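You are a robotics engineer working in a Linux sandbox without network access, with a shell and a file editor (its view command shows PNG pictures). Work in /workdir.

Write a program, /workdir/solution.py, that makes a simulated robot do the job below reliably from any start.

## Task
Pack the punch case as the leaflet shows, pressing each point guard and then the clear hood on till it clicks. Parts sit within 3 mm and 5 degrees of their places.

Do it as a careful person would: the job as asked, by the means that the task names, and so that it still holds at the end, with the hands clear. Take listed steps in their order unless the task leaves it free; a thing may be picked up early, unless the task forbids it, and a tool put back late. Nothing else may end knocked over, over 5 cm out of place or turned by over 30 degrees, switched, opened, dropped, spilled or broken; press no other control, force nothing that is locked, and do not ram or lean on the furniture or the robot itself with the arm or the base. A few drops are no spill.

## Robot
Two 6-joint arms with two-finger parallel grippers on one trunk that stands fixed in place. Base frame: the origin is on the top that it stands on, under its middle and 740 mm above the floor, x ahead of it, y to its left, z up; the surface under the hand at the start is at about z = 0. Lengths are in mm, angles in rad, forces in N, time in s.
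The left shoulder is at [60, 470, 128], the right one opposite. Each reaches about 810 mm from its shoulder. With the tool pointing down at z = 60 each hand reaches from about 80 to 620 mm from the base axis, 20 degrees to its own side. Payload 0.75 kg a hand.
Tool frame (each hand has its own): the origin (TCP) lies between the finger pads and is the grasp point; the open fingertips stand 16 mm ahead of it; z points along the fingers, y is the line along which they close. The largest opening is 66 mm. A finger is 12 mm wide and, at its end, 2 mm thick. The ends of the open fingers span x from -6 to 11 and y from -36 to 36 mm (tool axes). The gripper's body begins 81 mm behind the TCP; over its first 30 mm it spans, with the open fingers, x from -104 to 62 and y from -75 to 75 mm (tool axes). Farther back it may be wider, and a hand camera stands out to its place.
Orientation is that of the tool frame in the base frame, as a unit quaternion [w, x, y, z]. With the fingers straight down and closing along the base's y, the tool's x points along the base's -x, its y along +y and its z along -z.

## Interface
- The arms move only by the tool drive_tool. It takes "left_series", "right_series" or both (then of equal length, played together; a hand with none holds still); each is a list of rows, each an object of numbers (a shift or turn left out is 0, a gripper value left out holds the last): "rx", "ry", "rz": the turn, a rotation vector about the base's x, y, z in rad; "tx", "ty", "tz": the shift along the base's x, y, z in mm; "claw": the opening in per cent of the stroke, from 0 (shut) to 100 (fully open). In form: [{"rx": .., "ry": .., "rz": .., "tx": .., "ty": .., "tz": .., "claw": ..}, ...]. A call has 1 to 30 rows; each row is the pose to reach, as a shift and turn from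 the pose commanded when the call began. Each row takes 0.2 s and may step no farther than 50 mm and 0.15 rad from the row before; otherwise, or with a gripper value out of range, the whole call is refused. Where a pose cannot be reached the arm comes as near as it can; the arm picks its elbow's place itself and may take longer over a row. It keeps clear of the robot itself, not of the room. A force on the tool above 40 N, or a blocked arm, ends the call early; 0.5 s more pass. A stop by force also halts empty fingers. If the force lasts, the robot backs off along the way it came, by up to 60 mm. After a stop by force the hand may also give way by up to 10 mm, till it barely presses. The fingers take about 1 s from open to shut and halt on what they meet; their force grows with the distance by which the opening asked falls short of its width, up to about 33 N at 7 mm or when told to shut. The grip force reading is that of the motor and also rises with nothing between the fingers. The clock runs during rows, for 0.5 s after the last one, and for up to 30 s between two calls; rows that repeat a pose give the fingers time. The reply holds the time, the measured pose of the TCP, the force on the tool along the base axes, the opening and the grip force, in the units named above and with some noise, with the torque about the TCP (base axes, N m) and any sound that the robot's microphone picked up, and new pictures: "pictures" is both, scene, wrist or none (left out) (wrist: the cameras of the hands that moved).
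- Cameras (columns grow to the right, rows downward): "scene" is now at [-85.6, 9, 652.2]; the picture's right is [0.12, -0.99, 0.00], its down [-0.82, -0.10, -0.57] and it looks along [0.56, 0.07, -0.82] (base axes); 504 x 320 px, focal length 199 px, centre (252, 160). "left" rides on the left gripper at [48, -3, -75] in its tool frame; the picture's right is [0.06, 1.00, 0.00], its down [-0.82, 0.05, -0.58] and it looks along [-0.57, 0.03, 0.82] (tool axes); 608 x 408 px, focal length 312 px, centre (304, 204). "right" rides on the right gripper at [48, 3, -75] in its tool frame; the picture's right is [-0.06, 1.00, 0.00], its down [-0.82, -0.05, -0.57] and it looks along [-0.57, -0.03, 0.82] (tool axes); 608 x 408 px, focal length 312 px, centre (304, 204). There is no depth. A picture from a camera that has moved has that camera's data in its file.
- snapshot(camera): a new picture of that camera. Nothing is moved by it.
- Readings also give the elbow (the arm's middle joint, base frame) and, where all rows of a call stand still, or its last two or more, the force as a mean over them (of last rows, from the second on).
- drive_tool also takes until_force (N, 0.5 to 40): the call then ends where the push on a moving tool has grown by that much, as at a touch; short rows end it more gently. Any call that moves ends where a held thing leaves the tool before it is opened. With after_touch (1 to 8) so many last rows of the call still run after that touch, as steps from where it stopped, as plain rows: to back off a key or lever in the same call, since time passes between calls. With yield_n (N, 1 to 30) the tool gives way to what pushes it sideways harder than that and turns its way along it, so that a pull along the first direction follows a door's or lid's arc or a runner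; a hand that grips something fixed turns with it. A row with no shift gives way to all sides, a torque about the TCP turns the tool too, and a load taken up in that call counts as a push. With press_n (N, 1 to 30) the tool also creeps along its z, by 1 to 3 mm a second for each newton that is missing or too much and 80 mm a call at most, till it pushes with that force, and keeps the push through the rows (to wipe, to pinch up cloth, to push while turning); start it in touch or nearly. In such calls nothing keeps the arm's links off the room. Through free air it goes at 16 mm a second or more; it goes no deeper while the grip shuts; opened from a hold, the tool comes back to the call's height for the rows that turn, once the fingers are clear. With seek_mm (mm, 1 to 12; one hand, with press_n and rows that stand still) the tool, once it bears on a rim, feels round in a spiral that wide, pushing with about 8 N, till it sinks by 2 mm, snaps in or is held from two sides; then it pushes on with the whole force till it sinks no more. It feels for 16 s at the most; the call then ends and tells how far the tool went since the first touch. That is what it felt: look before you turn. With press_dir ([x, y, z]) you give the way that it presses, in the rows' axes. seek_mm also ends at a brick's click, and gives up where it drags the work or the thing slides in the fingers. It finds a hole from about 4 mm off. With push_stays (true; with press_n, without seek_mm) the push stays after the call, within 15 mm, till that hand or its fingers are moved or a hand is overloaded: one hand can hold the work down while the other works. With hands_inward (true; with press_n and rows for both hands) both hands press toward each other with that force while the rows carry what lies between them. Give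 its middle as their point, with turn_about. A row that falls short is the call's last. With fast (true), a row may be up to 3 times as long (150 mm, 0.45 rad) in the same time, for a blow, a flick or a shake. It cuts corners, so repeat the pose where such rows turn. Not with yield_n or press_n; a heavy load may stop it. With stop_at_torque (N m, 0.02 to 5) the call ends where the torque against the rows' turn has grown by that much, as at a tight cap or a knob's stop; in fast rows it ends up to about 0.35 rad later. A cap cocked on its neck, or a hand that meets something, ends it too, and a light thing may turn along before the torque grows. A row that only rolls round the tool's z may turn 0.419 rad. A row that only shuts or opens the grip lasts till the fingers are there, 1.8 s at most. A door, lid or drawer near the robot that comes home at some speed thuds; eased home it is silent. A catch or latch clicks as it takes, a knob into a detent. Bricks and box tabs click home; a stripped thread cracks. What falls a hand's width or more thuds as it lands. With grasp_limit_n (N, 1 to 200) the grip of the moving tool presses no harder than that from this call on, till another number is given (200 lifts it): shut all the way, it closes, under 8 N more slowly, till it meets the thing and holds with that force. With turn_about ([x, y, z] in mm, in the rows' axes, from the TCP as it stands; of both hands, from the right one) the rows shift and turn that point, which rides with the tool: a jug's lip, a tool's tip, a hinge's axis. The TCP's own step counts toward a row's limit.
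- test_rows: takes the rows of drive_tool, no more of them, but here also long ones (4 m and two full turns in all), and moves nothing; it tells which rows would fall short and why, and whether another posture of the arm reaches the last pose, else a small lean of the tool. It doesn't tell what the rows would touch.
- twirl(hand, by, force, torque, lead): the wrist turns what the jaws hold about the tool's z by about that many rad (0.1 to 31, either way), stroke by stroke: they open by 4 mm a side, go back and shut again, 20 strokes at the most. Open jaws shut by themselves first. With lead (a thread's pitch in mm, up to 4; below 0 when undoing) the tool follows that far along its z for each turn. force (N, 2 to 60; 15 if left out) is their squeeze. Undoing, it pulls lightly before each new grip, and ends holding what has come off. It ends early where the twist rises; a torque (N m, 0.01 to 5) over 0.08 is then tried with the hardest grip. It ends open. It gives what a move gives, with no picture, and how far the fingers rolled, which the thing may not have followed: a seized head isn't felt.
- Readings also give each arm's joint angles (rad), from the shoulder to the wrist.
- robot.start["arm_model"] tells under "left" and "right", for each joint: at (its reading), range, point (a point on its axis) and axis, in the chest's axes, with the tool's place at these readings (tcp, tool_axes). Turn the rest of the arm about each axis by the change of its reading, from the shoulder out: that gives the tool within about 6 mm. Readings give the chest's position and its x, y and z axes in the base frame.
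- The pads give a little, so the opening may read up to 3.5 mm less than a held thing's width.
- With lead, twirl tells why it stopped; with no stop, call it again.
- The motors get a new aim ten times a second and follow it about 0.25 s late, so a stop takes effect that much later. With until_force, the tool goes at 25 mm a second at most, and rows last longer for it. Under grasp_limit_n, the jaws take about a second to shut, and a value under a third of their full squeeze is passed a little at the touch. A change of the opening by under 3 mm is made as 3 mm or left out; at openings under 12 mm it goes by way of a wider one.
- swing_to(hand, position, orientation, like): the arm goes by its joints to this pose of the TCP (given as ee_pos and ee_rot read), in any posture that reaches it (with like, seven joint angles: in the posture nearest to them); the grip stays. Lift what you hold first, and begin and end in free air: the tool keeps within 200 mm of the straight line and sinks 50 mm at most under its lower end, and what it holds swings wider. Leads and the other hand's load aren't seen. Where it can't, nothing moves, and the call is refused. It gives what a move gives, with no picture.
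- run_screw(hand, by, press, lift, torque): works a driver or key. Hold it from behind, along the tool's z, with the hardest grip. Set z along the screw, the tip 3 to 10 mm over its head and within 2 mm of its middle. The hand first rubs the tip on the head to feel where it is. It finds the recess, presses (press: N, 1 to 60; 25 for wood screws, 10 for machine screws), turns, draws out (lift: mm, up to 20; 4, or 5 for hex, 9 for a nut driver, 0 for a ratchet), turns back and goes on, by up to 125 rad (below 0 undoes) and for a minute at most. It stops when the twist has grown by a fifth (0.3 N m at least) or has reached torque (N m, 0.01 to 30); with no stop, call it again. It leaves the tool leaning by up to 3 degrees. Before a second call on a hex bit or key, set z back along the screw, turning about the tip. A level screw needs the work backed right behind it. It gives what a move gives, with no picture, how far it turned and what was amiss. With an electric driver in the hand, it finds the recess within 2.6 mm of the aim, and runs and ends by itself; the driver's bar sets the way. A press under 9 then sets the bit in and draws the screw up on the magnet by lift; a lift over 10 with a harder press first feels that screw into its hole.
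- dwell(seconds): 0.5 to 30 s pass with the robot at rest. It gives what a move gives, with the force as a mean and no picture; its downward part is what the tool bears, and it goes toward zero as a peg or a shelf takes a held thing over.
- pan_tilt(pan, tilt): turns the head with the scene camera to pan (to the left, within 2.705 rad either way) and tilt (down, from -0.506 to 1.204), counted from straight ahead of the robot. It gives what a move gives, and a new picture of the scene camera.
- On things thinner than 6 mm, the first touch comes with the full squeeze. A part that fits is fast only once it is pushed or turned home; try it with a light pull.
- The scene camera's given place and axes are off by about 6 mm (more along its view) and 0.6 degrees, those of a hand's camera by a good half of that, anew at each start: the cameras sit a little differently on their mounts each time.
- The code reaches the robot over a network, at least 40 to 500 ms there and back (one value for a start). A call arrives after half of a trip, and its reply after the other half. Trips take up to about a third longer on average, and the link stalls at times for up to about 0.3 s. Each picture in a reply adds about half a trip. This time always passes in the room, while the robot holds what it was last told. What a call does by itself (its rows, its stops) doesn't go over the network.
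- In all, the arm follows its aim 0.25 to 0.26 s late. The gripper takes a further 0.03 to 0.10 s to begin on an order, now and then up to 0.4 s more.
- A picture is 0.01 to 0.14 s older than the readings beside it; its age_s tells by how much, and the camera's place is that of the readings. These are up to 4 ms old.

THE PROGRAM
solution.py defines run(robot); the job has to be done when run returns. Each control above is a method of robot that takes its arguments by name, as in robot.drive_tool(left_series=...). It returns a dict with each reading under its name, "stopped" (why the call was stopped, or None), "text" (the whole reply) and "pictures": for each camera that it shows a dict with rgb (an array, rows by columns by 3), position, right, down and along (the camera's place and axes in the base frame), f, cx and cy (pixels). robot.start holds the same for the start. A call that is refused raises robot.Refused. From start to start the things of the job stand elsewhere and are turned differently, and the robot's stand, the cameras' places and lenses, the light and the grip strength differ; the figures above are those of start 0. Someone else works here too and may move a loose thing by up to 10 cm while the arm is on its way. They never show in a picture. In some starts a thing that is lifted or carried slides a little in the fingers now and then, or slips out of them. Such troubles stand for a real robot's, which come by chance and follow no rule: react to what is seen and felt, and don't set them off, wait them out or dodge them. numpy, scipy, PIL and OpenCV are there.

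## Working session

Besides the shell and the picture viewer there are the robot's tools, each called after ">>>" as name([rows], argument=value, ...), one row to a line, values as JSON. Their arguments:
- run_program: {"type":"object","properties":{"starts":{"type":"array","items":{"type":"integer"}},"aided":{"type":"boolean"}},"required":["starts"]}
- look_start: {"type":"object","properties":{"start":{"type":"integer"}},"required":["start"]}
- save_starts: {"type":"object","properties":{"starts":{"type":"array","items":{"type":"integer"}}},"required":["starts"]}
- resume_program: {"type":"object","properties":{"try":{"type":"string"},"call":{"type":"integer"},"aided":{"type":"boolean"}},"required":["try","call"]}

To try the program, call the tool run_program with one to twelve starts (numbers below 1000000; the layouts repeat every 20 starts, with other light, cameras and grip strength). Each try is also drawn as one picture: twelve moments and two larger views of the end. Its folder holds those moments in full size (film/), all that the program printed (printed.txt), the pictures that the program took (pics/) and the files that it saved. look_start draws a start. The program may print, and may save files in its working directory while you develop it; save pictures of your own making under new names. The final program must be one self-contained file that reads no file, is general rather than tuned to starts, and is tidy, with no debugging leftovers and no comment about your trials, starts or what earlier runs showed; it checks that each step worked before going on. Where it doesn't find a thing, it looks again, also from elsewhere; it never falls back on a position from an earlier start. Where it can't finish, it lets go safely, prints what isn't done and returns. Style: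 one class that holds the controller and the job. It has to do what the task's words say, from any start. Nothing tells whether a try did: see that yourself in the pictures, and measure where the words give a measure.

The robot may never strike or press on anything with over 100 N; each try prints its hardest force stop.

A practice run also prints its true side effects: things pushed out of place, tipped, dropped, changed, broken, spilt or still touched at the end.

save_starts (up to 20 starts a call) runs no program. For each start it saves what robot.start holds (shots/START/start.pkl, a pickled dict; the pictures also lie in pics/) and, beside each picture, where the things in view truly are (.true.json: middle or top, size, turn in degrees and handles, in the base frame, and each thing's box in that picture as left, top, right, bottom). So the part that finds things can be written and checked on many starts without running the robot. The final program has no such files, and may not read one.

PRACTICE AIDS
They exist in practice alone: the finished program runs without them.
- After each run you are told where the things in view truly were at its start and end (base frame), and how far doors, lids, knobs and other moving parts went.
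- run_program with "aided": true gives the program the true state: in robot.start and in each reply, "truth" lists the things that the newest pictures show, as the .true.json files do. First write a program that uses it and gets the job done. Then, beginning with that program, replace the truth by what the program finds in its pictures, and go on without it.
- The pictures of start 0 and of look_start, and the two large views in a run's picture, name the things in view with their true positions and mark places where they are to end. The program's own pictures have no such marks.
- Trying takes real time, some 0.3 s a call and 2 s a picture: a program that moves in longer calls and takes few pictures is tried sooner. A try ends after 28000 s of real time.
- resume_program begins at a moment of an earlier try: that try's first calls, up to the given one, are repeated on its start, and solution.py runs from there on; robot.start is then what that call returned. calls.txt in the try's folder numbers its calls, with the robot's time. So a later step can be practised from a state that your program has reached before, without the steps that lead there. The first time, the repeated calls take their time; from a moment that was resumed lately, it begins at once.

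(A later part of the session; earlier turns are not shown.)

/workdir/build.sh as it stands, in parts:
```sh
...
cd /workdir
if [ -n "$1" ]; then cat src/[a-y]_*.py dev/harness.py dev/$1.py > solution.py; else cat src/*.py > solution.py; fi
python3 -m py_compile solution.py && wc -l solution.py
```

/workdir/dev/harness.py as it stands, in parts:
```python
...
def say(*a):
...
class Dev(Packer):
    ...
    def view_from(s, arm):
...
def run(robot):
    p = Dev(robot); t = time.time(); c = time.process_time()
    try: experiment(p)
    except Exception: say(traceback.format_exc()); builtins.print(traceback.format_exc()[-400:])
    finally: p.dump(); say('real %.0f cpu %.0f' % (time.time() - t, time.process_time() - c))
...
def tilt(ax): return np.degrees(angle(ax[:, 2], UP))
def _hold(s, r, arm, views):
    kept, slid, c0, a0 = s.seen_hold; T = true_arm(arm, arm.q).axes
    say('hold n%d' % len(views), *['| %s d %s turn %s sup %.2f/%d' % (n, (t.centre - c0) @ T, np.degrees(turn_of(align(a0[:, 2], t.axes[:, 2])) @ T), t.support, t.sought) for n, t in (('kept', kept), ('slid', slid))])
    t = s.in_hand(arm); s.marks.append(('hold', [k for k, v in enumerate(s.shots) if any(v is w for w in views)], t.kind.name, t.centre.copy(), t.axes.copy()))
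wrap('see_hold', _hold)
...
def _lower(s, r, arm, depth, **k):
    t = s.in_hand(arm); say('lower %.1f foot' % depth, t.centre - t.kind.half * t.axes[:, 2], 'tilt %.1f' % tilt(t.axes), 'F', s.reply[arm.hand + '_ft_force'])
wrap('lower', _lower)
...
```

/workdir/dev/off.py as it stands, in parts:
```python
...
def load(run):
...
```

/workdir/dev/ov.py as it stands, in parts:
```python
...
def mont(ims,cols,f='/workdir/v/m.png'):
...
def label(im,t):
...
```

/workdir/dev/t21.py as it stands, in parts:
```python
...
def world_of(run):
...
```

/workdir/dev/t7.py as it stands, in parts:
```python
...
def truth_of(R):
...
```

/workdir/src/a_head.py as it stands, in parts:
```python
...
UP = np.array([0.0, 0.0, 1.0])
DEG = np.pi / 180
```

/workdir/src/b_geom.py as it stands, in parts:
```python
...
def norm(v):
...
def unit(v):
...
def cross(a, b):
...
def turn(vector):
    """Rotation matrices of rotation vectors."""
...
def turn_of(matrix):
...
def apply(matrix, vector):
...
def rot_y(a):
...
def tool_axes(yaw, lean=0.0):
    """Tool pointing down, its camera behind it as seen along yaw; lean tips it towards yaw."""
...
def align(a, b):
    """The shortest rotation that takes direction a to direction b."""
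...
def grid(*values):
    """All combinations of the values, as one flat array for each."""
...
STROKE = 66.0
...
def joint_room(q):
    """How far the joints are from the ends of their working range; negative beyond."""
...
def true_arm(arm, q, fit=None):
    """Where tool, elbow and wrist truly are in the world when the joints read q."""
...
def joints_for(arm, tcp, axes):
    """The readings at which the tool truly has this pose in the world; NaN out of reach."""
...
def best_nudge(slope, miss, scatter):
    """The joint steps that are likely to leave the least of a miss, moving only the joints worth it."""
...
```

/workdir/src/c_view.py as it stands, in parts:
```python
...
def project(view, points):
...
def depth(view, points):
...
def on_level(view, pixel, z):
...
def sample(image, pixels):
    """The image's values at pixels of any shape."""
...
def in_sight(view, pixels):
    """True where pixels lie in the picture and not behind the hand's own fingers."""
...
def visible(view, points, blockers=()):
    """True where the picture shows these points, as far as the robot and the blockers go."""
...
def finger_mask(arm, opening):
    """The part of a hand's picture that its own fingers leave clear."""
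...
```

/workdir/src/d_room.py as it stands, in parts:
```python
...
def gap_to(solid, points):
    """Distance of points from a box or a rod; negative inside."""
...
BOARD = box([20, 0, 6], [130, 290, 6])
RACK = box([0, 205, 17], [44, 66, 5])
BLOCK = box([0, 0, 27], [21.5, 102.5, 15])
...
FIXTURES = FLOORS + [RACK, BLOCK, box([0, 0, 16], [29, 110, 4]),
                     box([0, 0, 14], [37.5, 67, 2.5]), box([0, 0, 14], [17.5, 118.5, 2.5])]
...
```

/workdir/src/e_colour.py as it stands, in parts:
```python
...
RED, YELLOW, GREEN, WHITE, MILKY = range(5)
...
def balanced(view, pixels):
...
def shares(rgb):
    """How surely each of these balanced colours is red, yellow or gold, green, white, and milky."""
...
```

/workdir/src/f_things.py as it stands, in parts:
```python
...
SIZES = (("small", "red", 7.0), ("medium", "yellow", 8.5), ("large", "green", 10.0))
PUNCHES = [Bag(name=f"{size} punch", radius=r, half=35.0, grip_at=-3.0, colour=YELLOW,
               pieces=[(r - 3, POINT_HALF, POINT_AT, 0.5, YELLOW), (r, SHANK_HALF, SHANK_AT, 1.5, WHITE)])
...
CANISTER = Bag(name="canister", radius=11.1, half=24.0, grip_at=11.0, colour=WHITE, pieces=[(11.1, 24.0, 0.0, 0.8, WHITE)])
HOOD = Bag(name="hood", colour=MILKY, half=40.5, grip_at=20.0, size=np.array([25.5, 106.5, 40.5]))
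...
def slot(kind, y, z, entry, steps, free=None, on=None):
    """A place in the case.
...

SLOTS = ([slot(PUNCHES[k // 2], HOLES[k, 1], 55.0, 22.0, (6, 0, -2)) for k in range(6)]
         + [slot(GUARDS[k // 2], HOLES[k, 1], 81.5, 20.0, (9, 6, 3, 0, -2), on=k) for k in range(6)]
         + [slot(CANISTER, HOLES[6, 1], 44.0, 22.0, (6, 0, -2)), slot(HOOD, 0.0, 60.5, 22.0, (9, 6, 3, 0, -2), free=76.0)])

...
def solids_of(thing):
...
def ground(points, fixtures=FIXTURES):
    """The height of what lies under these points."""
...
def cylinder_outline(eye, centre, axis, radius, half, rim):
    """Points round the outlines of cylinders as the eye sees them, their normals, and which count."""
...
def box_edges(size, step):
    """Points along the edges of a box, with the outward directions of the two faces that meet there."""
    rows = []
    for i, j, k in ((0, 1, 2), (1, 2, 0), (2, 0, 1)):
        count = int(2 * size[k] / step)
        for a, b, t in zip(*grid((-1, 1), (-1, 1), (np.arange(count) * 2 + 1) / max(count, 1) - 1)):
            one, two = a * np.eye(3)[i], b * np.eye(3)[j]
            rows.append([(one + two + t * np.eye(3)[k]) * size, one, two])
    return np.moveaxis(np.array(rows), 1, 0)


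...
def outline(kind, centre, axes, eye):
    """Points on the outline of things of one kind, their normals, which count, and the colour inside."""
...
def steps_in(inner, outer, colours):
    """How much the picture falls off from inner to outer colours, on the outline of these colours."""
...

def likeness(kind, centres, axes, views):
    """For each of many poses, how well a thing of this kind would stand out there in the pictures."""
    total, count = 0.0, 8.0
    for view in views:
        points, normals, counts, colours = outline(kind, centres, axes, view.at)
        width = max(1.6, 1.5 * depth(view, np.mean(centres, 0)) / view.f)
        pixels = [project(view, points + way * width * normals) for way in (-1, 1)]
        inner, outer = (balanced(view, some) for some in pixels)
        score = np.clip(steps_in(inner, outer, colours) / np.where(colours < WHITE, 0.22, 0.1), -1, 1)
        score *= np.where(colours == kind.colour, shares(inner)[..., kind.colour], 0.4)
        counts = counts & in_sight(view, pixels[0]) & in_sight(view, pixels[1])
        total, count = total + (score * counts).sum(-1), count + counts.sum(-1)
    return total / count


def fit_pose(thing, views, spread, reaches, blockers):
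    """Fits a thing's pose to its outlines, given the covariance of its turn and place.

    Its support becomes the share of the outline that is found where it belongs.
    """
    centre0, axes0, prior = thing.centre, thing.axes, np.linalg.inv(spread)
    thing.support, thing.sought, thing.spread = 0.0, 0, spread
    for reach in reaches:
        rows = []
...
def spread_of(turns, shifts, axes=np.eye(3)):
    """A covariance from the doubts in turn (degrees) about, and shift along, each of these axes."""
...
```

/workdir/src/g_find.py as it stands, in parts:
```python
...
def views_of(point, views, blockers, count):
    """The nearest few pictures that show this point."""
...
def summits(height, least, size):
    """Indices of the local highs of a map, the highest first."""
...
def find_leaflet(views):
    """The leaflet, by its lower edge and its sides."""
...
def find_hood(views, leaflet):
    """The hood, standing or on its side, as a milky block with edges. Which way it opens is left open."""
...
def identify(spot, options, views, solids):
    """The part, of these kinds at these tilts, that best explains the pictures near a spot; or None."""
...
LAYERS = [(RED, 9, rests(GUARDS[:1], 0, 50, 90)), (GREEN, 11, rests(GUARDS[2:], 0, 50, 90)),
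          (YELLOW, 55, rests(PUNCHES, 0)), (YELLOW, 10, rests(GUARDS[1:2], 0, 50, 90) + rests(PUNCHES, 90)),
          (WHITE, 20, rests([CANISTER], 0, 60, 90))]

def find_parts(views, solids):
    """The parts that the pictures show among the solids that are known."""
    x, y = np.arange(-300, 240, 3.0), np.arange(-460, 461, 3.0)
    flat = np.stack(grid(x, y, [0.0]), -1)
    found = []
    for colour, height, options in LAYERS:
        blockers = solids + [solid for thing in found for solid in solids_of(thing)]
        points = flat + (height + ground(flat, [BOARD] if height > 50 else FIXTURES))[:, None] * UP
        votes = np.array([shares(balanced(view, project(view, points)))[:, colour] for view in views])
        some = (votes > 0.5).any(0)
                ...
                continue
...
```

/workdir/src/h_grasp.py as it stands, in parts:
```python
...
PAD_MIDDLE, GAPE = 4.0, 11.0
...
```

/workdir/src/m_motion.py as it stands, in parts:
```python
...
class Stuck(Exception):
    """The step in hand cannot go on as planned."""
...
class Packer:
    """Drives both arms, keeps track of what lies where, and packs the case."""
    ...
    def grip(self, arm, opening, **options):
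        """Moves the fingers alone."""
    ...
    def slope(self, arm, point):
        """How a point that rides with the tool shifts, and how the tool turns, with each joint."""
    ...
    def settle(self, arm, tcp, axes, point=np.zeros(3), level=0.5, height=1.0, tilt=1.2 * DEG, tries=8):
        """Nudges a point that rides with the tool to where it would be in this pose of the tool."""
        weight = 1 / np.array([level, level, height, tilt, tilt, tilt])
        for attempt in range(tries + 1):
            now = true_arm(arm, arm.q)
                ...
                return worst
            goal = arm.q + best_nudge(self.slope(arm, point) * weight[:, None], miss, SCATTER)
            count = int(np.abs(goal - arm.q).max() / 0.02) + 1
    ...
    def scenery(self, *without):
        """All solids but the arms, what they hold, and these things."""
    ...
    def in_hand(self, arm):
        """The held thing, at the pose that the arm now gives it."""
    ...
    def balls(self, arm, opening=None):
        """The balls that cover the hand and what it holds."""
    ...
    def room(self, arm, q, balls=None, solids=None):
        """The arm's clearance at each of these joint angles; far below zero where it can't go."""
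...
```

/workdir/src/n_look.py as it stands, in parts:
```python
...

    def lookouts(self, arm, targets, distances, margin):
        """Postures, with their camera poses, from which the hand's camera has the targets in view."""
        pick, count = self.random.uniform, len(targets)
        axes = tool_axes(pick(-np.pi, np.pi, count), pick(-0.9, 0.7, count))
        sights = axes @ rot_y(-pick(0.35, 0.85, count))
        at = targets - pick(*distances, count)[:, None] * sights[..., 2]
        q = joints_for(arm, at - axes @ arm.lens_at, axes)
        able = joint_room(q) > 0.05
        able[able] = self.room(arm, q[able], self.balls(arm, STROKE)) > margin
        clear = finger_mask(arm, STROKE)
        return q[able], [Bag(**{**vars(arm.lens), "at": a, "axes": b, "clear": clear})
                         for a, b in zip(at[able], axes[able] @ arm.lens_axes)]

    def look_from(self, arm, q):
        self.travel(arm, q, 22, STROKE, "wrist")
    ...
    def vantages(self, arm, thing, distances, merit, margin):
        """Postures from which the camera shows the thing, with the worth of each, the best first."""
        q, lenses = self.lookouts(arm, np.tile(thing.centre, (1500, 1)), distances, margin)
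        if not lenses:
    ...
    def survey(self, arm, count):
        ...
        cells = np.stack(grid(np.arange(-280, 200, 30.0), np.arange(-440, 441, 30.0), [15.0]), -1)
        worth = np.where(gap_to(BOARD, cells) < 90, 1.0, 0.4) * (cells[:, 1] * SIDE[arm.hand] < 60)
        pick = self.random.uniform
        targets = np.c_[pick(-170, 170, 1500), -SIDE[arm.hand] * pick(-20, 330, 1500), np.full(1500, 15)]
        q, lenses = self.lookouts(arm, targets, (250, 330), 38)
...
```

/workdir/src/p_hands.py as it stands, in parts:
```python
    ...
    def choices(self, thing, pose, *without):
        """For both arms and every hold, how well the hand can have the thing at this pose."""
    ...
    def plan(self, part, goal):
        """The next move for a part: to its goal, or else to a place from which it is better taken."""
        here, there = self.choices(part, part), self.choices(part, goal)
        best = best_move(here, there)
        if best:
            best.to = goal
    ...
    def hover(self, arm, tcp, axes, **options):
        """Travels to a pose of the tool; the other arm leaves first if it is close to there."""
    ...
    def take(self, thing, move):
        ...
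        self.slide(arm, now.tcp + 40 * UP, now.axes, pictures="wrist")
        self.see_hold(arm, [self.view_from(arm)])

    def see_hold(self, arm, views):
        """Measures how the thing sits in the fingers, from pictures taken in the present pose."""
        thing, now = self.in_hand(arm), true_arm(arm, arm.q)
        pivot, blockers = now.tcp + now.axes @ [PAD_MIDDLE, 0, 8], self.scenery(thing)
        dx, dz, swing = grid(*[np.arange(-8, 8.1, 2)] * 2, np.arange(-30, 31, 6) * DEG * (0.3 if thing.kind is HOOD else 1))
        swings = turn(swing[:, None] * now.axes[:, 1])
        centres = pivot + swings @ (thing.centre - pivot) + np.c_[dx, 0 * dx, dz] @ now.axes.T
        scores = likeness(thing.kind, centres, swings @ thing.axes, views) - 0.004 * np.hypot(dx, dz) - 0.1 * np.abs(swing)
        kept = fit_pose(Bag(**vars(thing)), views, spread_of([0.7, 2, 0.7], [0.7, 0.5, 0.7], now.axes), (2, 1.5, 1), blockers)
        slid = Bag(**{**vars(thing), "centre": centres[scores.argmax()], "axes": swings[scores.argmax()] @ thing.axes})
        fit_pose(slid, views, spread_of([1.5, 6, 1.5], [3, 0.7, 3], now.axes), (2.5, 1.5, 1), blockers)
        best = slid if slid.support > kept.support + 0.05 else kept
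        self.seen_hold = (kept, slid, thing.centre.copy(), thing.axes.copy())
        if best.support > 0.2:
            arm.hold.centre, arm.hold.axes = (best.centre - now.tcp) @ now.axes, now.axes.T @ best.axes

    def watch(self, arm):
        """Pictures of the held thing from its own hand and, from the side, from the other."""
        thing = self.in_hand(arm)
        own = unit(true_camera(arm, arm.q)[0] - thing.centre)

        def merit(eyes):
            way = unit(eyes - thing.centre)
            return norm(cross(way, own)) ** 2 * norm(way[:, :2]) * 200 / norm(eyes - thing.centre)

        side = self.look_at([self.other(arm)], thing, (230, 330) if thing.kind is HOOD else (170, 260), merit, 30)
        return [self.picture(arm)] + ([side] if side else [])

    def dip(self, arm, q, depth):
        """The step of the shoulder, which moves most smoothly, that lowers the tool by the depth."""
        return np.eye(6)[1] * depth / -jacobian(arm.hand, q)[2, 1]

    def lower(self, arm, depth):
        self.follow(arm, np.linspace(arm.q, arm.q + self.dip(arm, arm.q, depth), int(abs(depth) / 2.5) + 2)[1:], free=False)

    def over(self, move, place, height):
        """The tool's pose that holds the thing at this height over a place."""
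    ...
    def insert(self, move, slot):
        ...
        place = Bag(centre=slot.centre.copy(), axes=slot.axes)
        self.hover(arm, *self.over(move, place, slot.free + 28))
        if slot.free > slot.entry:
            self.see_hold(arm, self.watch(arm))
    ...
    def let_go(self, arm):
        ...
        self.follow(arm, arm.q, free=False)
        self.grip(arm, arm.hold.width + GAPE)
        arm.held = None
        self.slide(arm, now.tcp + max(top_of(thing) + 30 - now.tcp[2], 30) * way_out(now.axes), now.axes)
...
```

```bash
cd /workdir; cat > dev/sub.py <<'E'
def sub(f,a,b,n=1):
    f='/workdir/'+f; s=open(f).read(); assert s.count(a)>=1,(f,a); open(f,'w').write(s.replace(a,b) if n==0 else s.replace(a,b,n))
def between(f,a,z,b):
    """replace from marker a up to (not including) marker z"""
    f='/workdir/'+f; s=open(f).read(); i=s.index(a); j=s.index(z,i) if z else len(s); open(f,'w').write(s[:i]+b+s[j:])
E
cd dev; python3 - <<'E'
from sub import *
between('src/g_find.py','def find_parts',None,'''def paint_out(views, thing):
    """Copies of the pictures in which a part's own pixels no longer count."""
    copies = [Bag(**{**vars(view), "clear": view.clear.copy()}) for view in views]
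    for view in copies:
        if depth(view, thing.centre) > 60:
            points = outline(thing.kind, thing.centre, thing.axes, view.at)[0]
            cv2.fillConvexPoly(view.clear, cv2.convexHull(np.int32(np.rint(project(view, points)))), 0)
    return copies


def spots_of(colour, height, views, blockers):
    """The places at this height over the ground on whose colour the pictures agree."""
    x, y = np.arange(-300, 240, 3.0), np.arange(-460, 461, 3.0)
    points = np.stack(grid(x, y, [height]), -1)
    points[:, 2] += ground(points, [BOARD] if height > 50 else FIXTURES)
    votes = np.array([shares(balanced(view, project(view, points)))[:, colour] for view in views])
    some = (votes > 0.5).any(0)
    gaps = np.min([gap_to(solid, points[some]) for solid in blockers if solid is not RACK], 0)
    some[some] = gaps > (7 if colour == WHITE else 3)
    if colour == WHITE:
        some &= votes.sum(0) > 0.4 * sum(in_sight(view, project(view, points)) for view in views)
    seen = np.array([visible(view, points[some], blockers) for view in views])
    agree = np.zeros(len(points), np.float32)
    agree[some] = (votes[:, some] * seen).sum(0) / (seen.sum(0) + 0.4)
    agree = agree.reshape(len(x), len(y))
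    agree = cv2.GaussianBlur(agree, (0, 0), 2.0 if colour == WHITE else 0.9) - 0.5 * cv2.GaussianBlur(agree, (0, 0), 7)
    return [points[i * len(y) + j] for i, j in summits(agree, 0.27, 5)[:14]]


def find_parts(views, solids):
    """The parts that the pictures show among the solids that are known."""
    def taken(point, things):
        return any(gap_to(solid, point) < 3 for thing in things for solid in solids_of(thing))

    sure, doubtful = [], []
    for colour, height, options in LAYERS:
        blockers = solids + [solid for thing in sure for solid in solids_of(thing)]
        for spot in spots_of(colour, height, views, blockers):
            part = None if taken(spot, sure) else identify(spot, options, views, blockers)
            if part:
                (sure if part.support > 0.65 else doubtful).append(part)
    found = []
    for part in sorted(sure + doubtful, key=lambda part: -part.support * part.sought ** 0.2):
        support, blockers = part.support, solids + [solid for thing in found for solid in solids_of(thing)]
        fit_pose(part, views_of(part.centre, views, solids, 6), spread_of(0.3, 0.3), (1,), blockers)
        part.support = min(support, part.support)
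        least = 0.6 if gap_to(BLOCK, part.centre) < 13 else 0.5 if part.kind is CANISTER else 0.38
        if part.support > least and not taken(part.centre, found):
            found.append(part)
            views = paint_out(views, part)
    return found
''')
between('src/f_things.py','def likeness','def fit_pose','''def evidence(kind, centres, axes, views):
    """For each of many poses of a thing, how many points of its outline stand out, and how many could."""
    total, count = 0.0, 0
    for view in views:
        points, normals, counts, colours = outline(kind, centres, axes, view.at)
        width = max(1.6, 1.5 * depth(view, np.mean(centres, 0)) / view.f)
        pixels = [project(view, points + way * width * normals) for way in (-1, 1)]
        inner, outer = (balanced(view, some) for some in pixels)
        score = np.clip(steps_in(inner, outer, colours) / np.where(colours < WHITE, 0.22, 0.1), -1, 1)
        score *= np.where(colours == kind.colour, shares(inner)[..., kind.colour], 0.4)
        counts = counts & in_sight(view, pixels[0]) & in_sight(view, pixels[1])
        total, count = total + (score * counts).sum(-1), count + counts.sum(-1)
    return total, count


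def likeness(kind, centres, axes, views):
    total, count = evidence(kind, centres, axes, views)
    return total / (count + 8)


def cover(kind, centres, axes, views):
    """For each of many poses of a part, how much more of its colour than of others its first piece covers."""
    radius, half, at, rim, colour = kind.pieces[0]
    middles, total = centres + at * axes[..., 2], 0.0
    for view in views:
        middle = project(view, middles)[:, None]
        spokes = project(view, cylinder_outline(view.at, middles, axes[..., 2], radius, half, rim)[0]) - middle
        spokes = np.take_along_axis(spokes, np.arctan2(spokes[..., 1], spokes[..., 0]).argsort(1)[..., None], 1)
        chords = np.roll(spokes, 1, 1) - np.roll(spokes, -1, 1)
        areas = (chords[..., 0] * spokes[..., 1] - chords[..., 1] * spokes[..., 0]) / 4
        rgb = view.rgb * view.arm.gain
        light = np.clip(rgb.max(-1) / 0.3, 0.2, 1)
        votes = (2 * shares(rgb / np.maximum(light, 0.4)[..., None])[..., colour] - 1) * light * (view.clear > 250)
        votes = np.mean([sample(np.float32(votes), middle + np.sqrt(k / 8) * spokes) for k in (1, 3, 5, 7)], 0)
        total = total + (votes * areas).sum(1) * (depth(view, middles.mean(0)) / view.f) ** 2
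    return total / (4 * radius * half)


''')
between('src/p_hands.py','    def see_hold','    def watch','''    def see_hold(self, arm, views):
        """Measures how the thing sits in the fingers, from pictures taken in the present pose."""
        thing, now = self.in_hand(arm), true_arm(arm, arm.q)
        kind, pivot = thing.kind, now.tcp + now.axes @ [PAD_MIDDLE, 0, 10]
        open_views = [Bag(**{**vars(view), "clear": arm.lens.clear}) if view.arm is arm and kind is not HOOD else view
                      for view in views]

        def score(centres, axes):
            edges = evidence(kind, centres, axes, open_views)[0]
            return edges / 100 if kind is HOOD else edges / 32 + cover(kind, centres, axes, open_views)

        def fitted(centre, axes, slack):
            spread = spread_of([0.7, 2 * slack, 0.7], [0.7 * slack, 0.5, 0.7 * slack], now.axes)
            return fit_pose(Bag(**{**vars(thing), "centre": centre, "axes": axes}), views, spread,
                            (3, 2, 1.5, 1)[slack == 1:], self.scenery(thing))

        swings = np.arange(-40, 41, 5) * (0.4 if kind is HOOD else 1) * DEG
        dx, dz, swing = grid(np.arange(-14, 14.1, 2), np.arange(-10, 26.1, 2), swings)
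        swings = turn(swing[:, None] * now.axes[:, 1])
        centres = pivot + apply(swings, thing.centre - pivot + np.c_[dx, 0 * dx, dz] @ now.axes.T)
        k = (score(centres, swings @ thing.axes) - 0.004 * np.hypot(dx, dz) - 0.1 * np.abs(swing)).argmax()
        poses = [fitted(thing.centre, thing.axes, 1), fitted(thing.centre, thing.axes, 3),
                 fitted(centres[k], swings[k] @ thing.axes, 3)]
        scores = score(np.array([pose.centre for pose in poses]), np.array([pose.axes for pose in poses]))
        scores += np.array([pose.support * pose.sought for pose in poses]) / (poses[0].sought + 20) - [0, 0.2, 0.35]
        best = poses[scores.argmax()]
        self.seen_hold = (poses, scores, thing.centre.copy(), thing.axes.copy())
        if len(views) > 1 or best is not poses[0]:
            arm.hold.centre, arm.hold.axes = (best.centre - now.tcp) @ now.axes, now.axes.T @ best.axes
        return best.support

    def glance(self, arm):
        """Checks the hold in the hand's picture of the last reply."""
        self.see_hold(arm, [self.view_from(arm)])

''')
sub('src/p_hands.py','''        self.see_hold(arm, [self.view_from(arm)])

    def see_hold''','''        self.glance(arm)

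    def see_hold''')
sub('src/p_hands.py','''        self.hover(arm, *self.over(move, place, slot.free + 28))
''','''        self.hover(arm, *self.over(move, place, slot.free + 32), pictures="wrist")
        self.glance(arm)
''')
sub('src/p_hands.py','self.grip(arm, arm.hold.width + GAPE)\n        arm.held','self.grip(arm, arm.hold.width + GAPE)\n        arm.held')
sub('src/p_hands.py','(230, 330) if thing.kind is HOOD else (170, 260), merit, 30)','(230, 340) if thing.kind is HOOD else (160, 300), merit, 26)')
sub('src/p_hands.py','''        here, there = self.choices(part, part), self.choices(part, goal)
''','''        here = self.choices(part, part)
        there = self.choices(part, Bag(centre=goal.centre + goal.steps[-1] * UP, axes=goal.axes))
''')
sub('src/f_things.py','half=35.0, grip_at=-3.0','half=35.0, grip_at=-7.0')
sub('src/f_things.py','55.0, 22.0, (6, 0, -2))','55.0, 22.0, (10, 5))')
sub('src/f_things.py','81.5, 20.0, (9, 6, 3, 0, -2), on=k)','81.5, 20.0, (7, 2), on=k)')
sub('src/f_things.py','44.0, 22.0, (6, 0, -2))','44.0, 22.0, (7, 1))')
between('src/n_look.py','    def lookouts','    def look_from','''    def lookouts(self, arm, targets, distances, margin):
        """Postures, with their camera poses, from which the hand's camera has one of the targets in view."""
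        pick, count = self.random.uniform, 12000
        axes = tool_axes(pick(-np.pi, np.pi, count), pick(-1.1, 0.9, count))
        sights = axes @ rot_y(-pick(0.35, 0.85, count))
        at = targets[self.random.integers(len(targets), size=count)] - pick(*distances, count)[:, None] * sights[..., 2]
        q = joints_for(arm, at - axes @ arm.lens_at, axes)
        able = np.flatnonzero(joint_room(q) > 0.05)
        able = able[self.room(arm, q[able], self.balls(arm, STROKE)) > margin][:300]
        clear = finger_mask(arm, STROKE)
        return q[able], [Bag(**{**vars(arm.lens), "at": a, "axes": b, "clear": clear})
                         for a, b in zip(at[able], axes[able] @ arm.lens_axes)]

''')
sub('src/n_look.py','np.tile(thing.centre, (1500, 1))','thing.centre[None]')
sub('src/n_look.py','pick(-20, 330, 1500)','pick(-20, 360, 1500)')
sub('src/n_look.py','np.where(gap_to(BOARD, cells) < 90, 1.0, 0.4)','np.where(gap_to(BOARD, cells) < 100, 1.0, 0.4)')
sub('src/m_motion.py','''        weight = 1 / np.array([level, level, height, tilt, tilt, tilt])
''','''        weight, sag = 1 / np.array([level, level, height, tilt, tilt, tilt]), arm.sag
''')
sub('src/m_motion.py','''            goal = arm.q + best_nudge(''','''            if norm(self.slope(arm, point)[:3] @ (arm.sag - sag)) > 9:
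                arm.sag = sag
                raise Stuck("something holds the hand back")
            goal = arm.q + best_nudge(''')
between('dev/harness.py','def _hold',"    t = s.in_hand(arm); s.marks",'''def _hold(s, r, arm, views):
    poses, scores, c0, a0 = s.seen_hold; T = true_arm(arm, arm.q).axes; t = poses[scores.argmax()]
    say('hold n%d' % len(views), scores, 'd %s turn %s sup %.2f/%d' % (((t.centre - c0) @ T).round(1), np.degrees(turn_of(align(a0[:, 2], t.axes[:, 2])) @ T).round(1), t.support, t.sought), 'open', arm.opening)
''')
sub('dev/harness.py',"    t = s.in_hand(arm); say('lower","    if not arm.held: return\n    t = s.in_hand(arm); say('lower")
sub('dev/harness.py',"builtins.print(traceback.format_exc()[-400:])","builtins.print(traceback.format_exc()[-150:])")
E
cat > t30.py <<'E'
from t21 import *
from t7 import truth_of
for run in sys.argv[1:]:
    R=load(run); V=R.shots[:16]; p=Packer.__new__(Packer); p.world=R.world; p.arms=R.arms; p.packed={}; p.loose=[]
    for a in p.arms:a.held=None
    p.leaflet=find_leaflet(V); p.hood=find_hood(V,p.leaflet); t=time.time(); L=find_parts(V,p.scenery()); t=time.time()-t
    T=[x for x in truth_of(R) if 'punch' in x.name.split()[-1] or 'guard' in x.name or 'canister' in x.name]; out=[]
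    for th in L:
        m=min(T,key=lambda x:norm(x.c-th.centre)); d=norm(m.c-th.centre)
        if d>3 or m.name.split()[0]!=th.kind.name.split()[0] and 'canister' not in m.name: out.append('%s %s d%.0f s%.2f'%(th.kind.name,th.centre.astype(int),d,th.support))
    print(run,'%.0fs'%t,len(L),out,'missing',[(x.name[:8],x.c.astype(int)) for x in T if min(norm(x.c-th.centre) for th in L)>3],'min %.2f'%min(x.support for x in L))
E
(python3 t30.py 014_start11 011_start14 011_start8 011_start3 010_start9 011_start0 > /tmp/a.txt 2>&1 &  python3 t30.py 010_start15 011_start11 011_start13 011_start18 010_start1 014_start15 >/tmp/b.txt 2>&1; wait); cat /tmp/a.txt /tmp/b.txt | sed 's/  */ /g; s/array//g'
```

```text
Traceback (most recent call last):
 File "/workdir/dev/t30.py", line 6, in <module>
 p.leaflet=find_leaflet(V); p.hood=find_hood(V,p.leaflet); t=time.time(); L=find_parts(V,p.scenery()); t=time.time()-t
 ~~~~~~~~~~^^^^^^^^^^^^^^^
 File "/workdir/src/g_find.py", line 163, in find_parts
 fit_pose(part, views_of(part.centre, views, solids, 6), spread_of(0.3, 0.3), (1,), blockers)
 ~~~~~~~~^^^^^^^^^^^^^^^^^^^^^^^^^^^^^^^^^^^^^^^^^^^^^^^^^^^^^^^^^^^^^^^^^^^^^^^^^^^^^^^^^^^^
 File "/workdir/src/f_things.py", line 212, in fit_pose
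 rows = np.vstack(rows)
ValueError: need at least one  to concatenate
010_start15 14s 13 [] missing [] min 0.72
011_start11 13s 14 ['canister [ 180 -152 11] d54 s0.51'] missing [] min 0.51
Traceback (most recent call last):
 File "/workdir/dev/t30.py", line 6, in <module>
 p.leaflet=find_leaflet(V); p.hood=find_hood(V,p.leaflet); t=time.time(); L=find_parts(V,p.scenery()); t=time.time()-t
 ~~~~~~~~~~^^^^^^^^^^^^^^^
 File "/workdir/src/g_find.py", line 163, in find_parts
 fit_pose(part, views_of(part.centre, views, solids, 6), spread_of(0.3, 0.3), (1,), blockers)
 ~~~~~~~~^^^^^^^^^^^^^^^^^^^^^^^^^^^^^^^^^^^^^^^^^^^^^^^^^^^^^^^^^^^^^^^^^^^^^^^^^^^^^^^^^^^^
 File "/workdir/src/f_things.py", line 212, in fit_pose
 rows = np.vstack(rows)
ValueError: need at least one  to concatenate
```

```bash
cd /workdir/dev; python3 - <<'E'
from sub import *
sub('src/f_things.py','        rows = []\n        for view in views:\n            points, normals, counts','        rows = [np.zeros((0, 12))]\n        for view in views:\n            points, normals, counts')
E
(python3 t30.py 014_start11 011_start14 011_start8 011_start3 010_start9  > /tmp/a.txt 2>&1 &  python3 t30.py 011_start0 011_start13 011_start18 010_start1 014_start15 >/tmp/b.txt 2>&1; wait); cat /tmp/a.txt /tmp/b.txt | sed 's/  */ /g; s/array//g'
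cat > t31.py <<'E'
from t24 import *
ims=[]
for run in ('014_start9','014_start11','014_start15'):
    R=load(run)
    for m in R.marks:
        if m[0]=='hoodside' and m[1]:
            v=R.shots[m[1]]; c=m[3]+m[2]*30*m[4][:,2]; im=cv2.resize(v.raw,None,fx=.55,fy=.55,interpolation=cv2.INTER_AREA)
            ims.append(label(im,(run[9:],m[2],(v.at-m[3]).astype(int).tolist())))
mont(ims,4)
E
python3 t31.py
```

```text
014_start11 15s 14 ['canister [ 179 -186 9] d71 s0.55'] missing [] min 0.55
011_start14 14s 13 ['small punch [ 71 331 7] d4 s0.59'] missing [('large or', ([ 75, 332, 10]))] min 0.46
011_start8 14s 13 [] missing [] min 0.63
011_start3 12s 13 [] missing [] min 0.70
010_start9 12s 13 [] missing [] min 0.62
011_start0 14s 13 [] missing [] min 0.66
011_start13 13s 13 [] missing [] min 0.62
011_start18 11s 13 [] missing [] min 0.69
010_start1 15s 13 [] missing [] min 0.75
014_start15 13s 13 [] missing [] min 0.63
```

View /workdir/v/m.png

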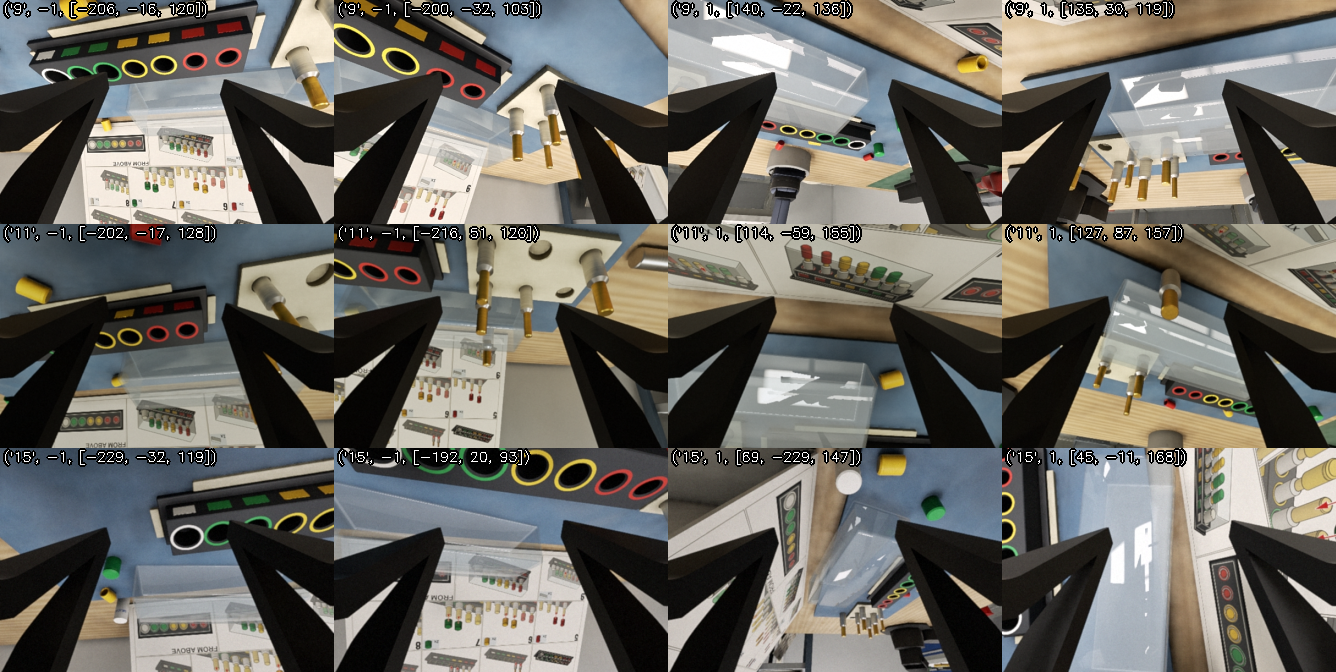

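```bash
cd /workdir/dev; cat > t32.py <<'E'
from t24 import *
for run in ('014_start9','014_start11','014_start15'):
    R=load(run); m=[m for m in R.marks if m[0]=='hoodside'][0]; c,A=m[3],m[4]
    for k,v in enumerate(R.shots[:20]):
      for way in (-1,1):
        eye=(v.at-c)@A
        if way*eye[2]<55: continue
        x,y=grid(np.arange(-18,19,4.),np.arange(-96,97,6.)); P=c+np.c_[x,y,0*x+way*40.5]@A.T
        F=on_level(v,project(v,P),14); loc=(F-c)@A
        ok=visible(v,P,FIXTURES[2:])&(np.abs(loc[:,1])<101)&(np.abs(loc[:,2])<36)&(ground(on_level(v,project(v,P),11))==12)
        if ok.sum()<10: continue
        rgb=balanced(v,project(v,P[ok])); print(run[9:],k,way,ok.sum(),'elev %.0f'%np.degrees(np.arcsin(unit(v.at-P[ok].mean(0))[2])),np.median(rgb,0),'r/b %.2f'%np.median(rgb[:,0]/rgb[:,2]),'milky %.2f'%shares(rgb)[:,MILKY].mean()) if way>0 or k%3==0 or k>15 else 0
E
python3 t32.py | sed 's/  */ /g'
```

```text
9 0 -1 218 elev 47 [0.33 0.41 0.47] r/b 0.70 milky 0.17
9 3 1 144 elev 18 [0.44 0.53 0.61] r/b 0.72 milky 1.00
9 9 -1 39 elev 40 [0.39 0.49 0.58] r/b 0.68 milky 0.97
9 12 -1 124 elev 71 [0.37 0.44 0.52] r/b 0.71 milky 0.54
9 16 -1 206 elev 36 [0.4 0.48 0.57] r/b 0.71 milky 0.89
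9 17 -1 159 elev 32 [0.41 0.49 0.57] r/b 0.71 milky 0.92
9 18 1 232 elev 53 [0.41 0.5 0.59] r/b 0.72 milky 0.95
9 19 1 225 elev 51 [0.4 0.49 0.58] r/b 0.72 milky 0.91
11 0 -1 158 elev 48 [0.34 0.42 0.49] r/b 0.69 milky 0.33
11 3 1 153 elev 19 [0.43 0.51 0.6 ] r/b 0.72 milky 0.83
11 16 -1 169 elev 38 [0.34 0.41 0.48] r/b 0.70 milky 0.32
11 17 -1 189 elev 34 [0.37 0.44 0.51] r/b 0.72 milky 0.49
11 18 1 132 elev 63 [0.46 0.54 0.62] r/b 0.75 milky 0.85
11 19 1 152 elev 58 [0.43 0.5 0.57] r/b 0.74 milky 0.77
15 0 -1 49 elev 36 [0.39 0.48 0.58] r/b 0.68 milky 1.00
15 3 -1 125 elev 13 [0.43 0.48 0.57] r/b 0.79 milky 0.57
15 9 -1 142 elev 45 [0.37 0.46 0.55] r/b 0.68 milky 0.82
15 13 1 20 elev 8 [0.5 0.55 0.6 ] r/b 0.84 milky 0.71
15 16 -1 186 elev 34 [0.39 0.47 0.55] r/b 0.70 milky 0.76
15 17 -1 208 elev 33 [0.39 0.47 0.55] r/b 0.70 milky 0.81
15 18 1 94 elev 41 [0.33 0.38 0.43] r/b 0.77 milky 0.19
```

```bash
cd /workdir/dev; cat > t33.py <<'E'
from t24 import *
ims=[]
for run,ks in (('014_start9',(16,19)),('014_start11',(16,18)),('014_start15',(17,18))):
    R=load(run); m=[m for m in R.marks if m[0]=='hoodside'][0]; c,A=m[3],m[4]
    for k in ks:
        v=R.shots[k]; way=np.sign((v.at-c)@A[:,2])
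        # rectify on the plane of the near side
        x,y=np.meshgrid(np.arange(-62,45,.42),np.arange(-125,125,.42),indexing='ij'); up=A[:,0]*np.sign(A[2,0])
        P=c-x[...,None]*up+y[...,None]*A[:,1]+way*40.5*A[:,2]
        im=sample(v.raw.astype(np.float32)/255,project(v,P))*v.arm.gain
        ims.append(label((np.clip((im-.2)*2,0,1)*255).astype(np.uint8),(run[9:],k,way)))
mont(ims,2)
E
python3 t33.py
```

```text
(no output)
```

View /workdir/v/m.png

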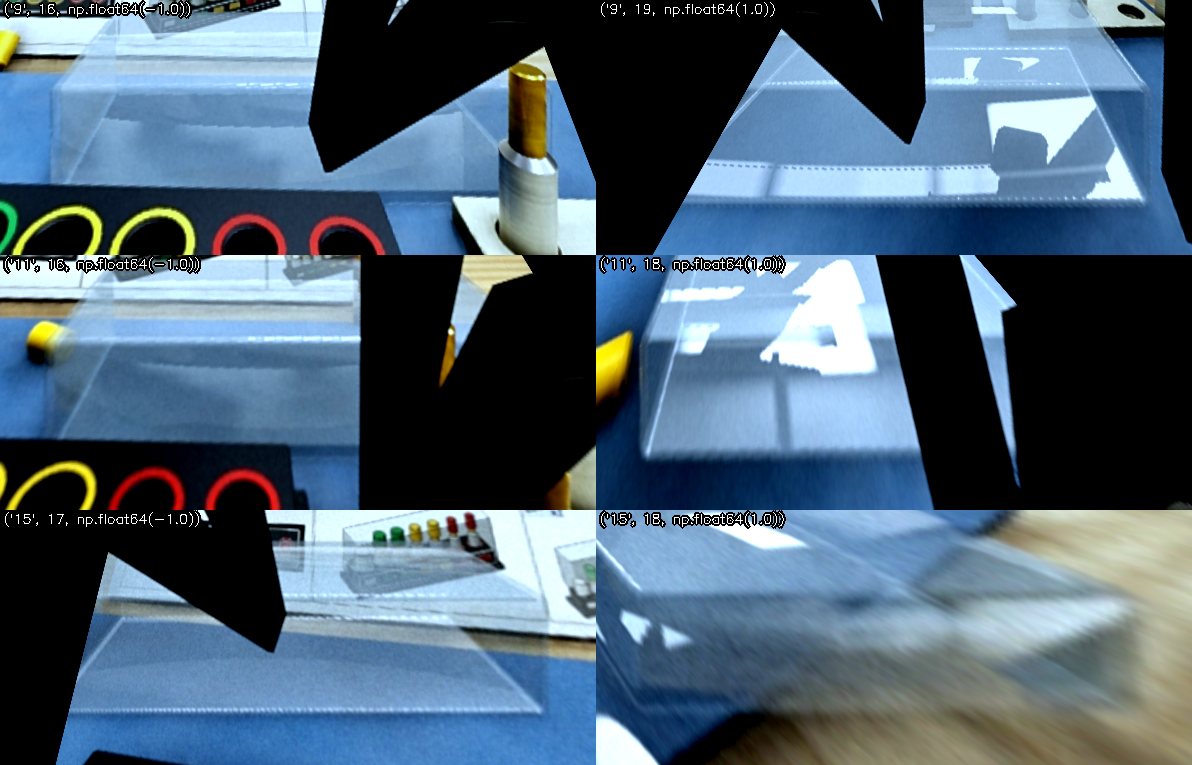

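```bash
cd /workdir/dev; cat > t34.py <<'E'
from t21 import *
def steps(c,A,views):
    up=A[:,0]*np.sign(A[2,0]); out={-1:[],1:[]}
    for k,v in enumerate(views):
        eye=(v.at-c)@A
        for way in (-1,1):
          for end in (-1,1):
            corner=c+way*40.5*A[:,2]+end*106.5*A[:,1]; d=unit(v.at-corner)
            a,b=way*d@A[:,2],end*d@A[:,1]
            if min(a,b)<.15: continue
            h,o=grid(np.arange(-18,19,3.),(5.,7,9,11)); across=unit(cross(UP,d)); across*=np.sign(-end*across@A[:,1])
            P=np.array([corner+h[:,None]*up+s*o[:,None]*across*.8 for s in (1,-1)])
            F=on_level(v,project(v,P),14); loc=(F-c)@A; g=ground(on_level(v,project(v,P),8))
            ok=(visible(v,P,FIXTURES[2:])&(np.abs(loc[...,1])<103)&(np.abs(loc[...,2])<37)).all(0)&(g[0]==g[1])
            if ok.sum()<6: continue
            rgb=balanced(v,project(v,P[:,ok])).mean(-1); r=np.log(rgb[0]/rgb[1])
            out[way].append('%d:%.0f(%d,%.0f°)'%(k,100*np.median(r),ok.sum(),np.degrees(np.arctan2(a,b))))
    return out
for run in ('010_start9','014_start9','011_start11','014_start11','011_start14','010_start15','014_start15'):
    R=load(run)
    if run[:3]=='014': m=[m for m in R.marks if m[0]=='hoodside'][0]; c,A=m[3],m[4]
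    else: h=world_of(run)[0].hood; c,A=h.centre,h.axes
    o=steps(c*[1,1,0]+37.5*UP,A,R.shots[:20]); print(run,'front',*o[-1],'| back',*o[1])
E
python3 t34.py; grep -E 'hood.*tilt 9|---' ../truth.txt | grep -B1 hood | grep -v '^--$' | paste - - | sed 's/  */ /g' | cut -c1-110
```

```text
010_start9 front 6:9(23,58°) 10:-13(36,19°) 11:2(40,38°) 13:11(15,50°) | back
014_start9 front 8:7(18,12°) 9:-3(33,28°) 11:15(40,61°) | back 3:-1(30,12°)
011_start11 front 8:-21(29,17°) 10:-12(39,25°) 11:-10(39,37°) 13:19(30,65°) | back
014_start11 front 8:-12(34,22°) 10:-15(18,26°) 11:12(39,56°) | back 3:-3(34,14°)
011_start14 front 1:-0(40,47°) 9:9(39,50°) 15:6(11,65°) | back 11:15(25,28°)
010_start15 front 3:9(23,73°) 4:6(14,25°) 8:3(42,40°) 9:15(41,46°) | back
014_start15 front 1:13(8,61°) 3:-52(21,43°) 8:20(9,13°) 9:16(36,44°) 11:17(34,68°) 14:14(34,29°) | back 13:8(6,10°) 18:1(30,33°)
--- 5	 clear case hood [412.0, 34.0, 38.0] [213.0, 51.0, 81.0] yaw 94.0 tilt 90 [12.0, 63.0] 
--- 6	 clear case hood [323.0, 178.0, 38.0] [213.0, 51.0, 81.0] yaw 93.0 tilt 90 [12.0, 63.0] 
--- 7	 clear case hood [423.0, 128.0, 38.0] [213.0, 51.0, 81.0] yaw -98.0 tilt 90 [12.0, 63.0] 
--- 9	 clear case hood [279.0, 88.0, 38.0] [213.0, 51.0, 81.0] yaw -92.0 tilt 90 [12.0, 63.0] 
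--- 11	 clear case hood [377.0, 117.0, 38.0] [213.0, 51.0, 81.0] yaw -91.0 tilt 90 [12.0, 63.0] 
--- 14	 clear case hood [395.0, -46.0, 38.0] [213.0, 51.0, 81.0] yaw -99.0 tilt 90 [12.0, 63.0] 
--- 15	 clear case hood [462.0, -49.0, 38.0] [213.0, 51.0, 81.0] yaw 80.0 tilt 90 [12.0, 63.0] 
--- 17	 clear case hood [414.0, 36.0, 38.0] [213.0, 51.0, 81.0] yaw 94.0 tilt 90 [12.0, 63.0] 
--- 19	 clear case hood [476.0, 2.0, 38.0] [213.0, 51.0, 81.0] yaw -91.0 tilt 90 [12.0, 63.0] 
```

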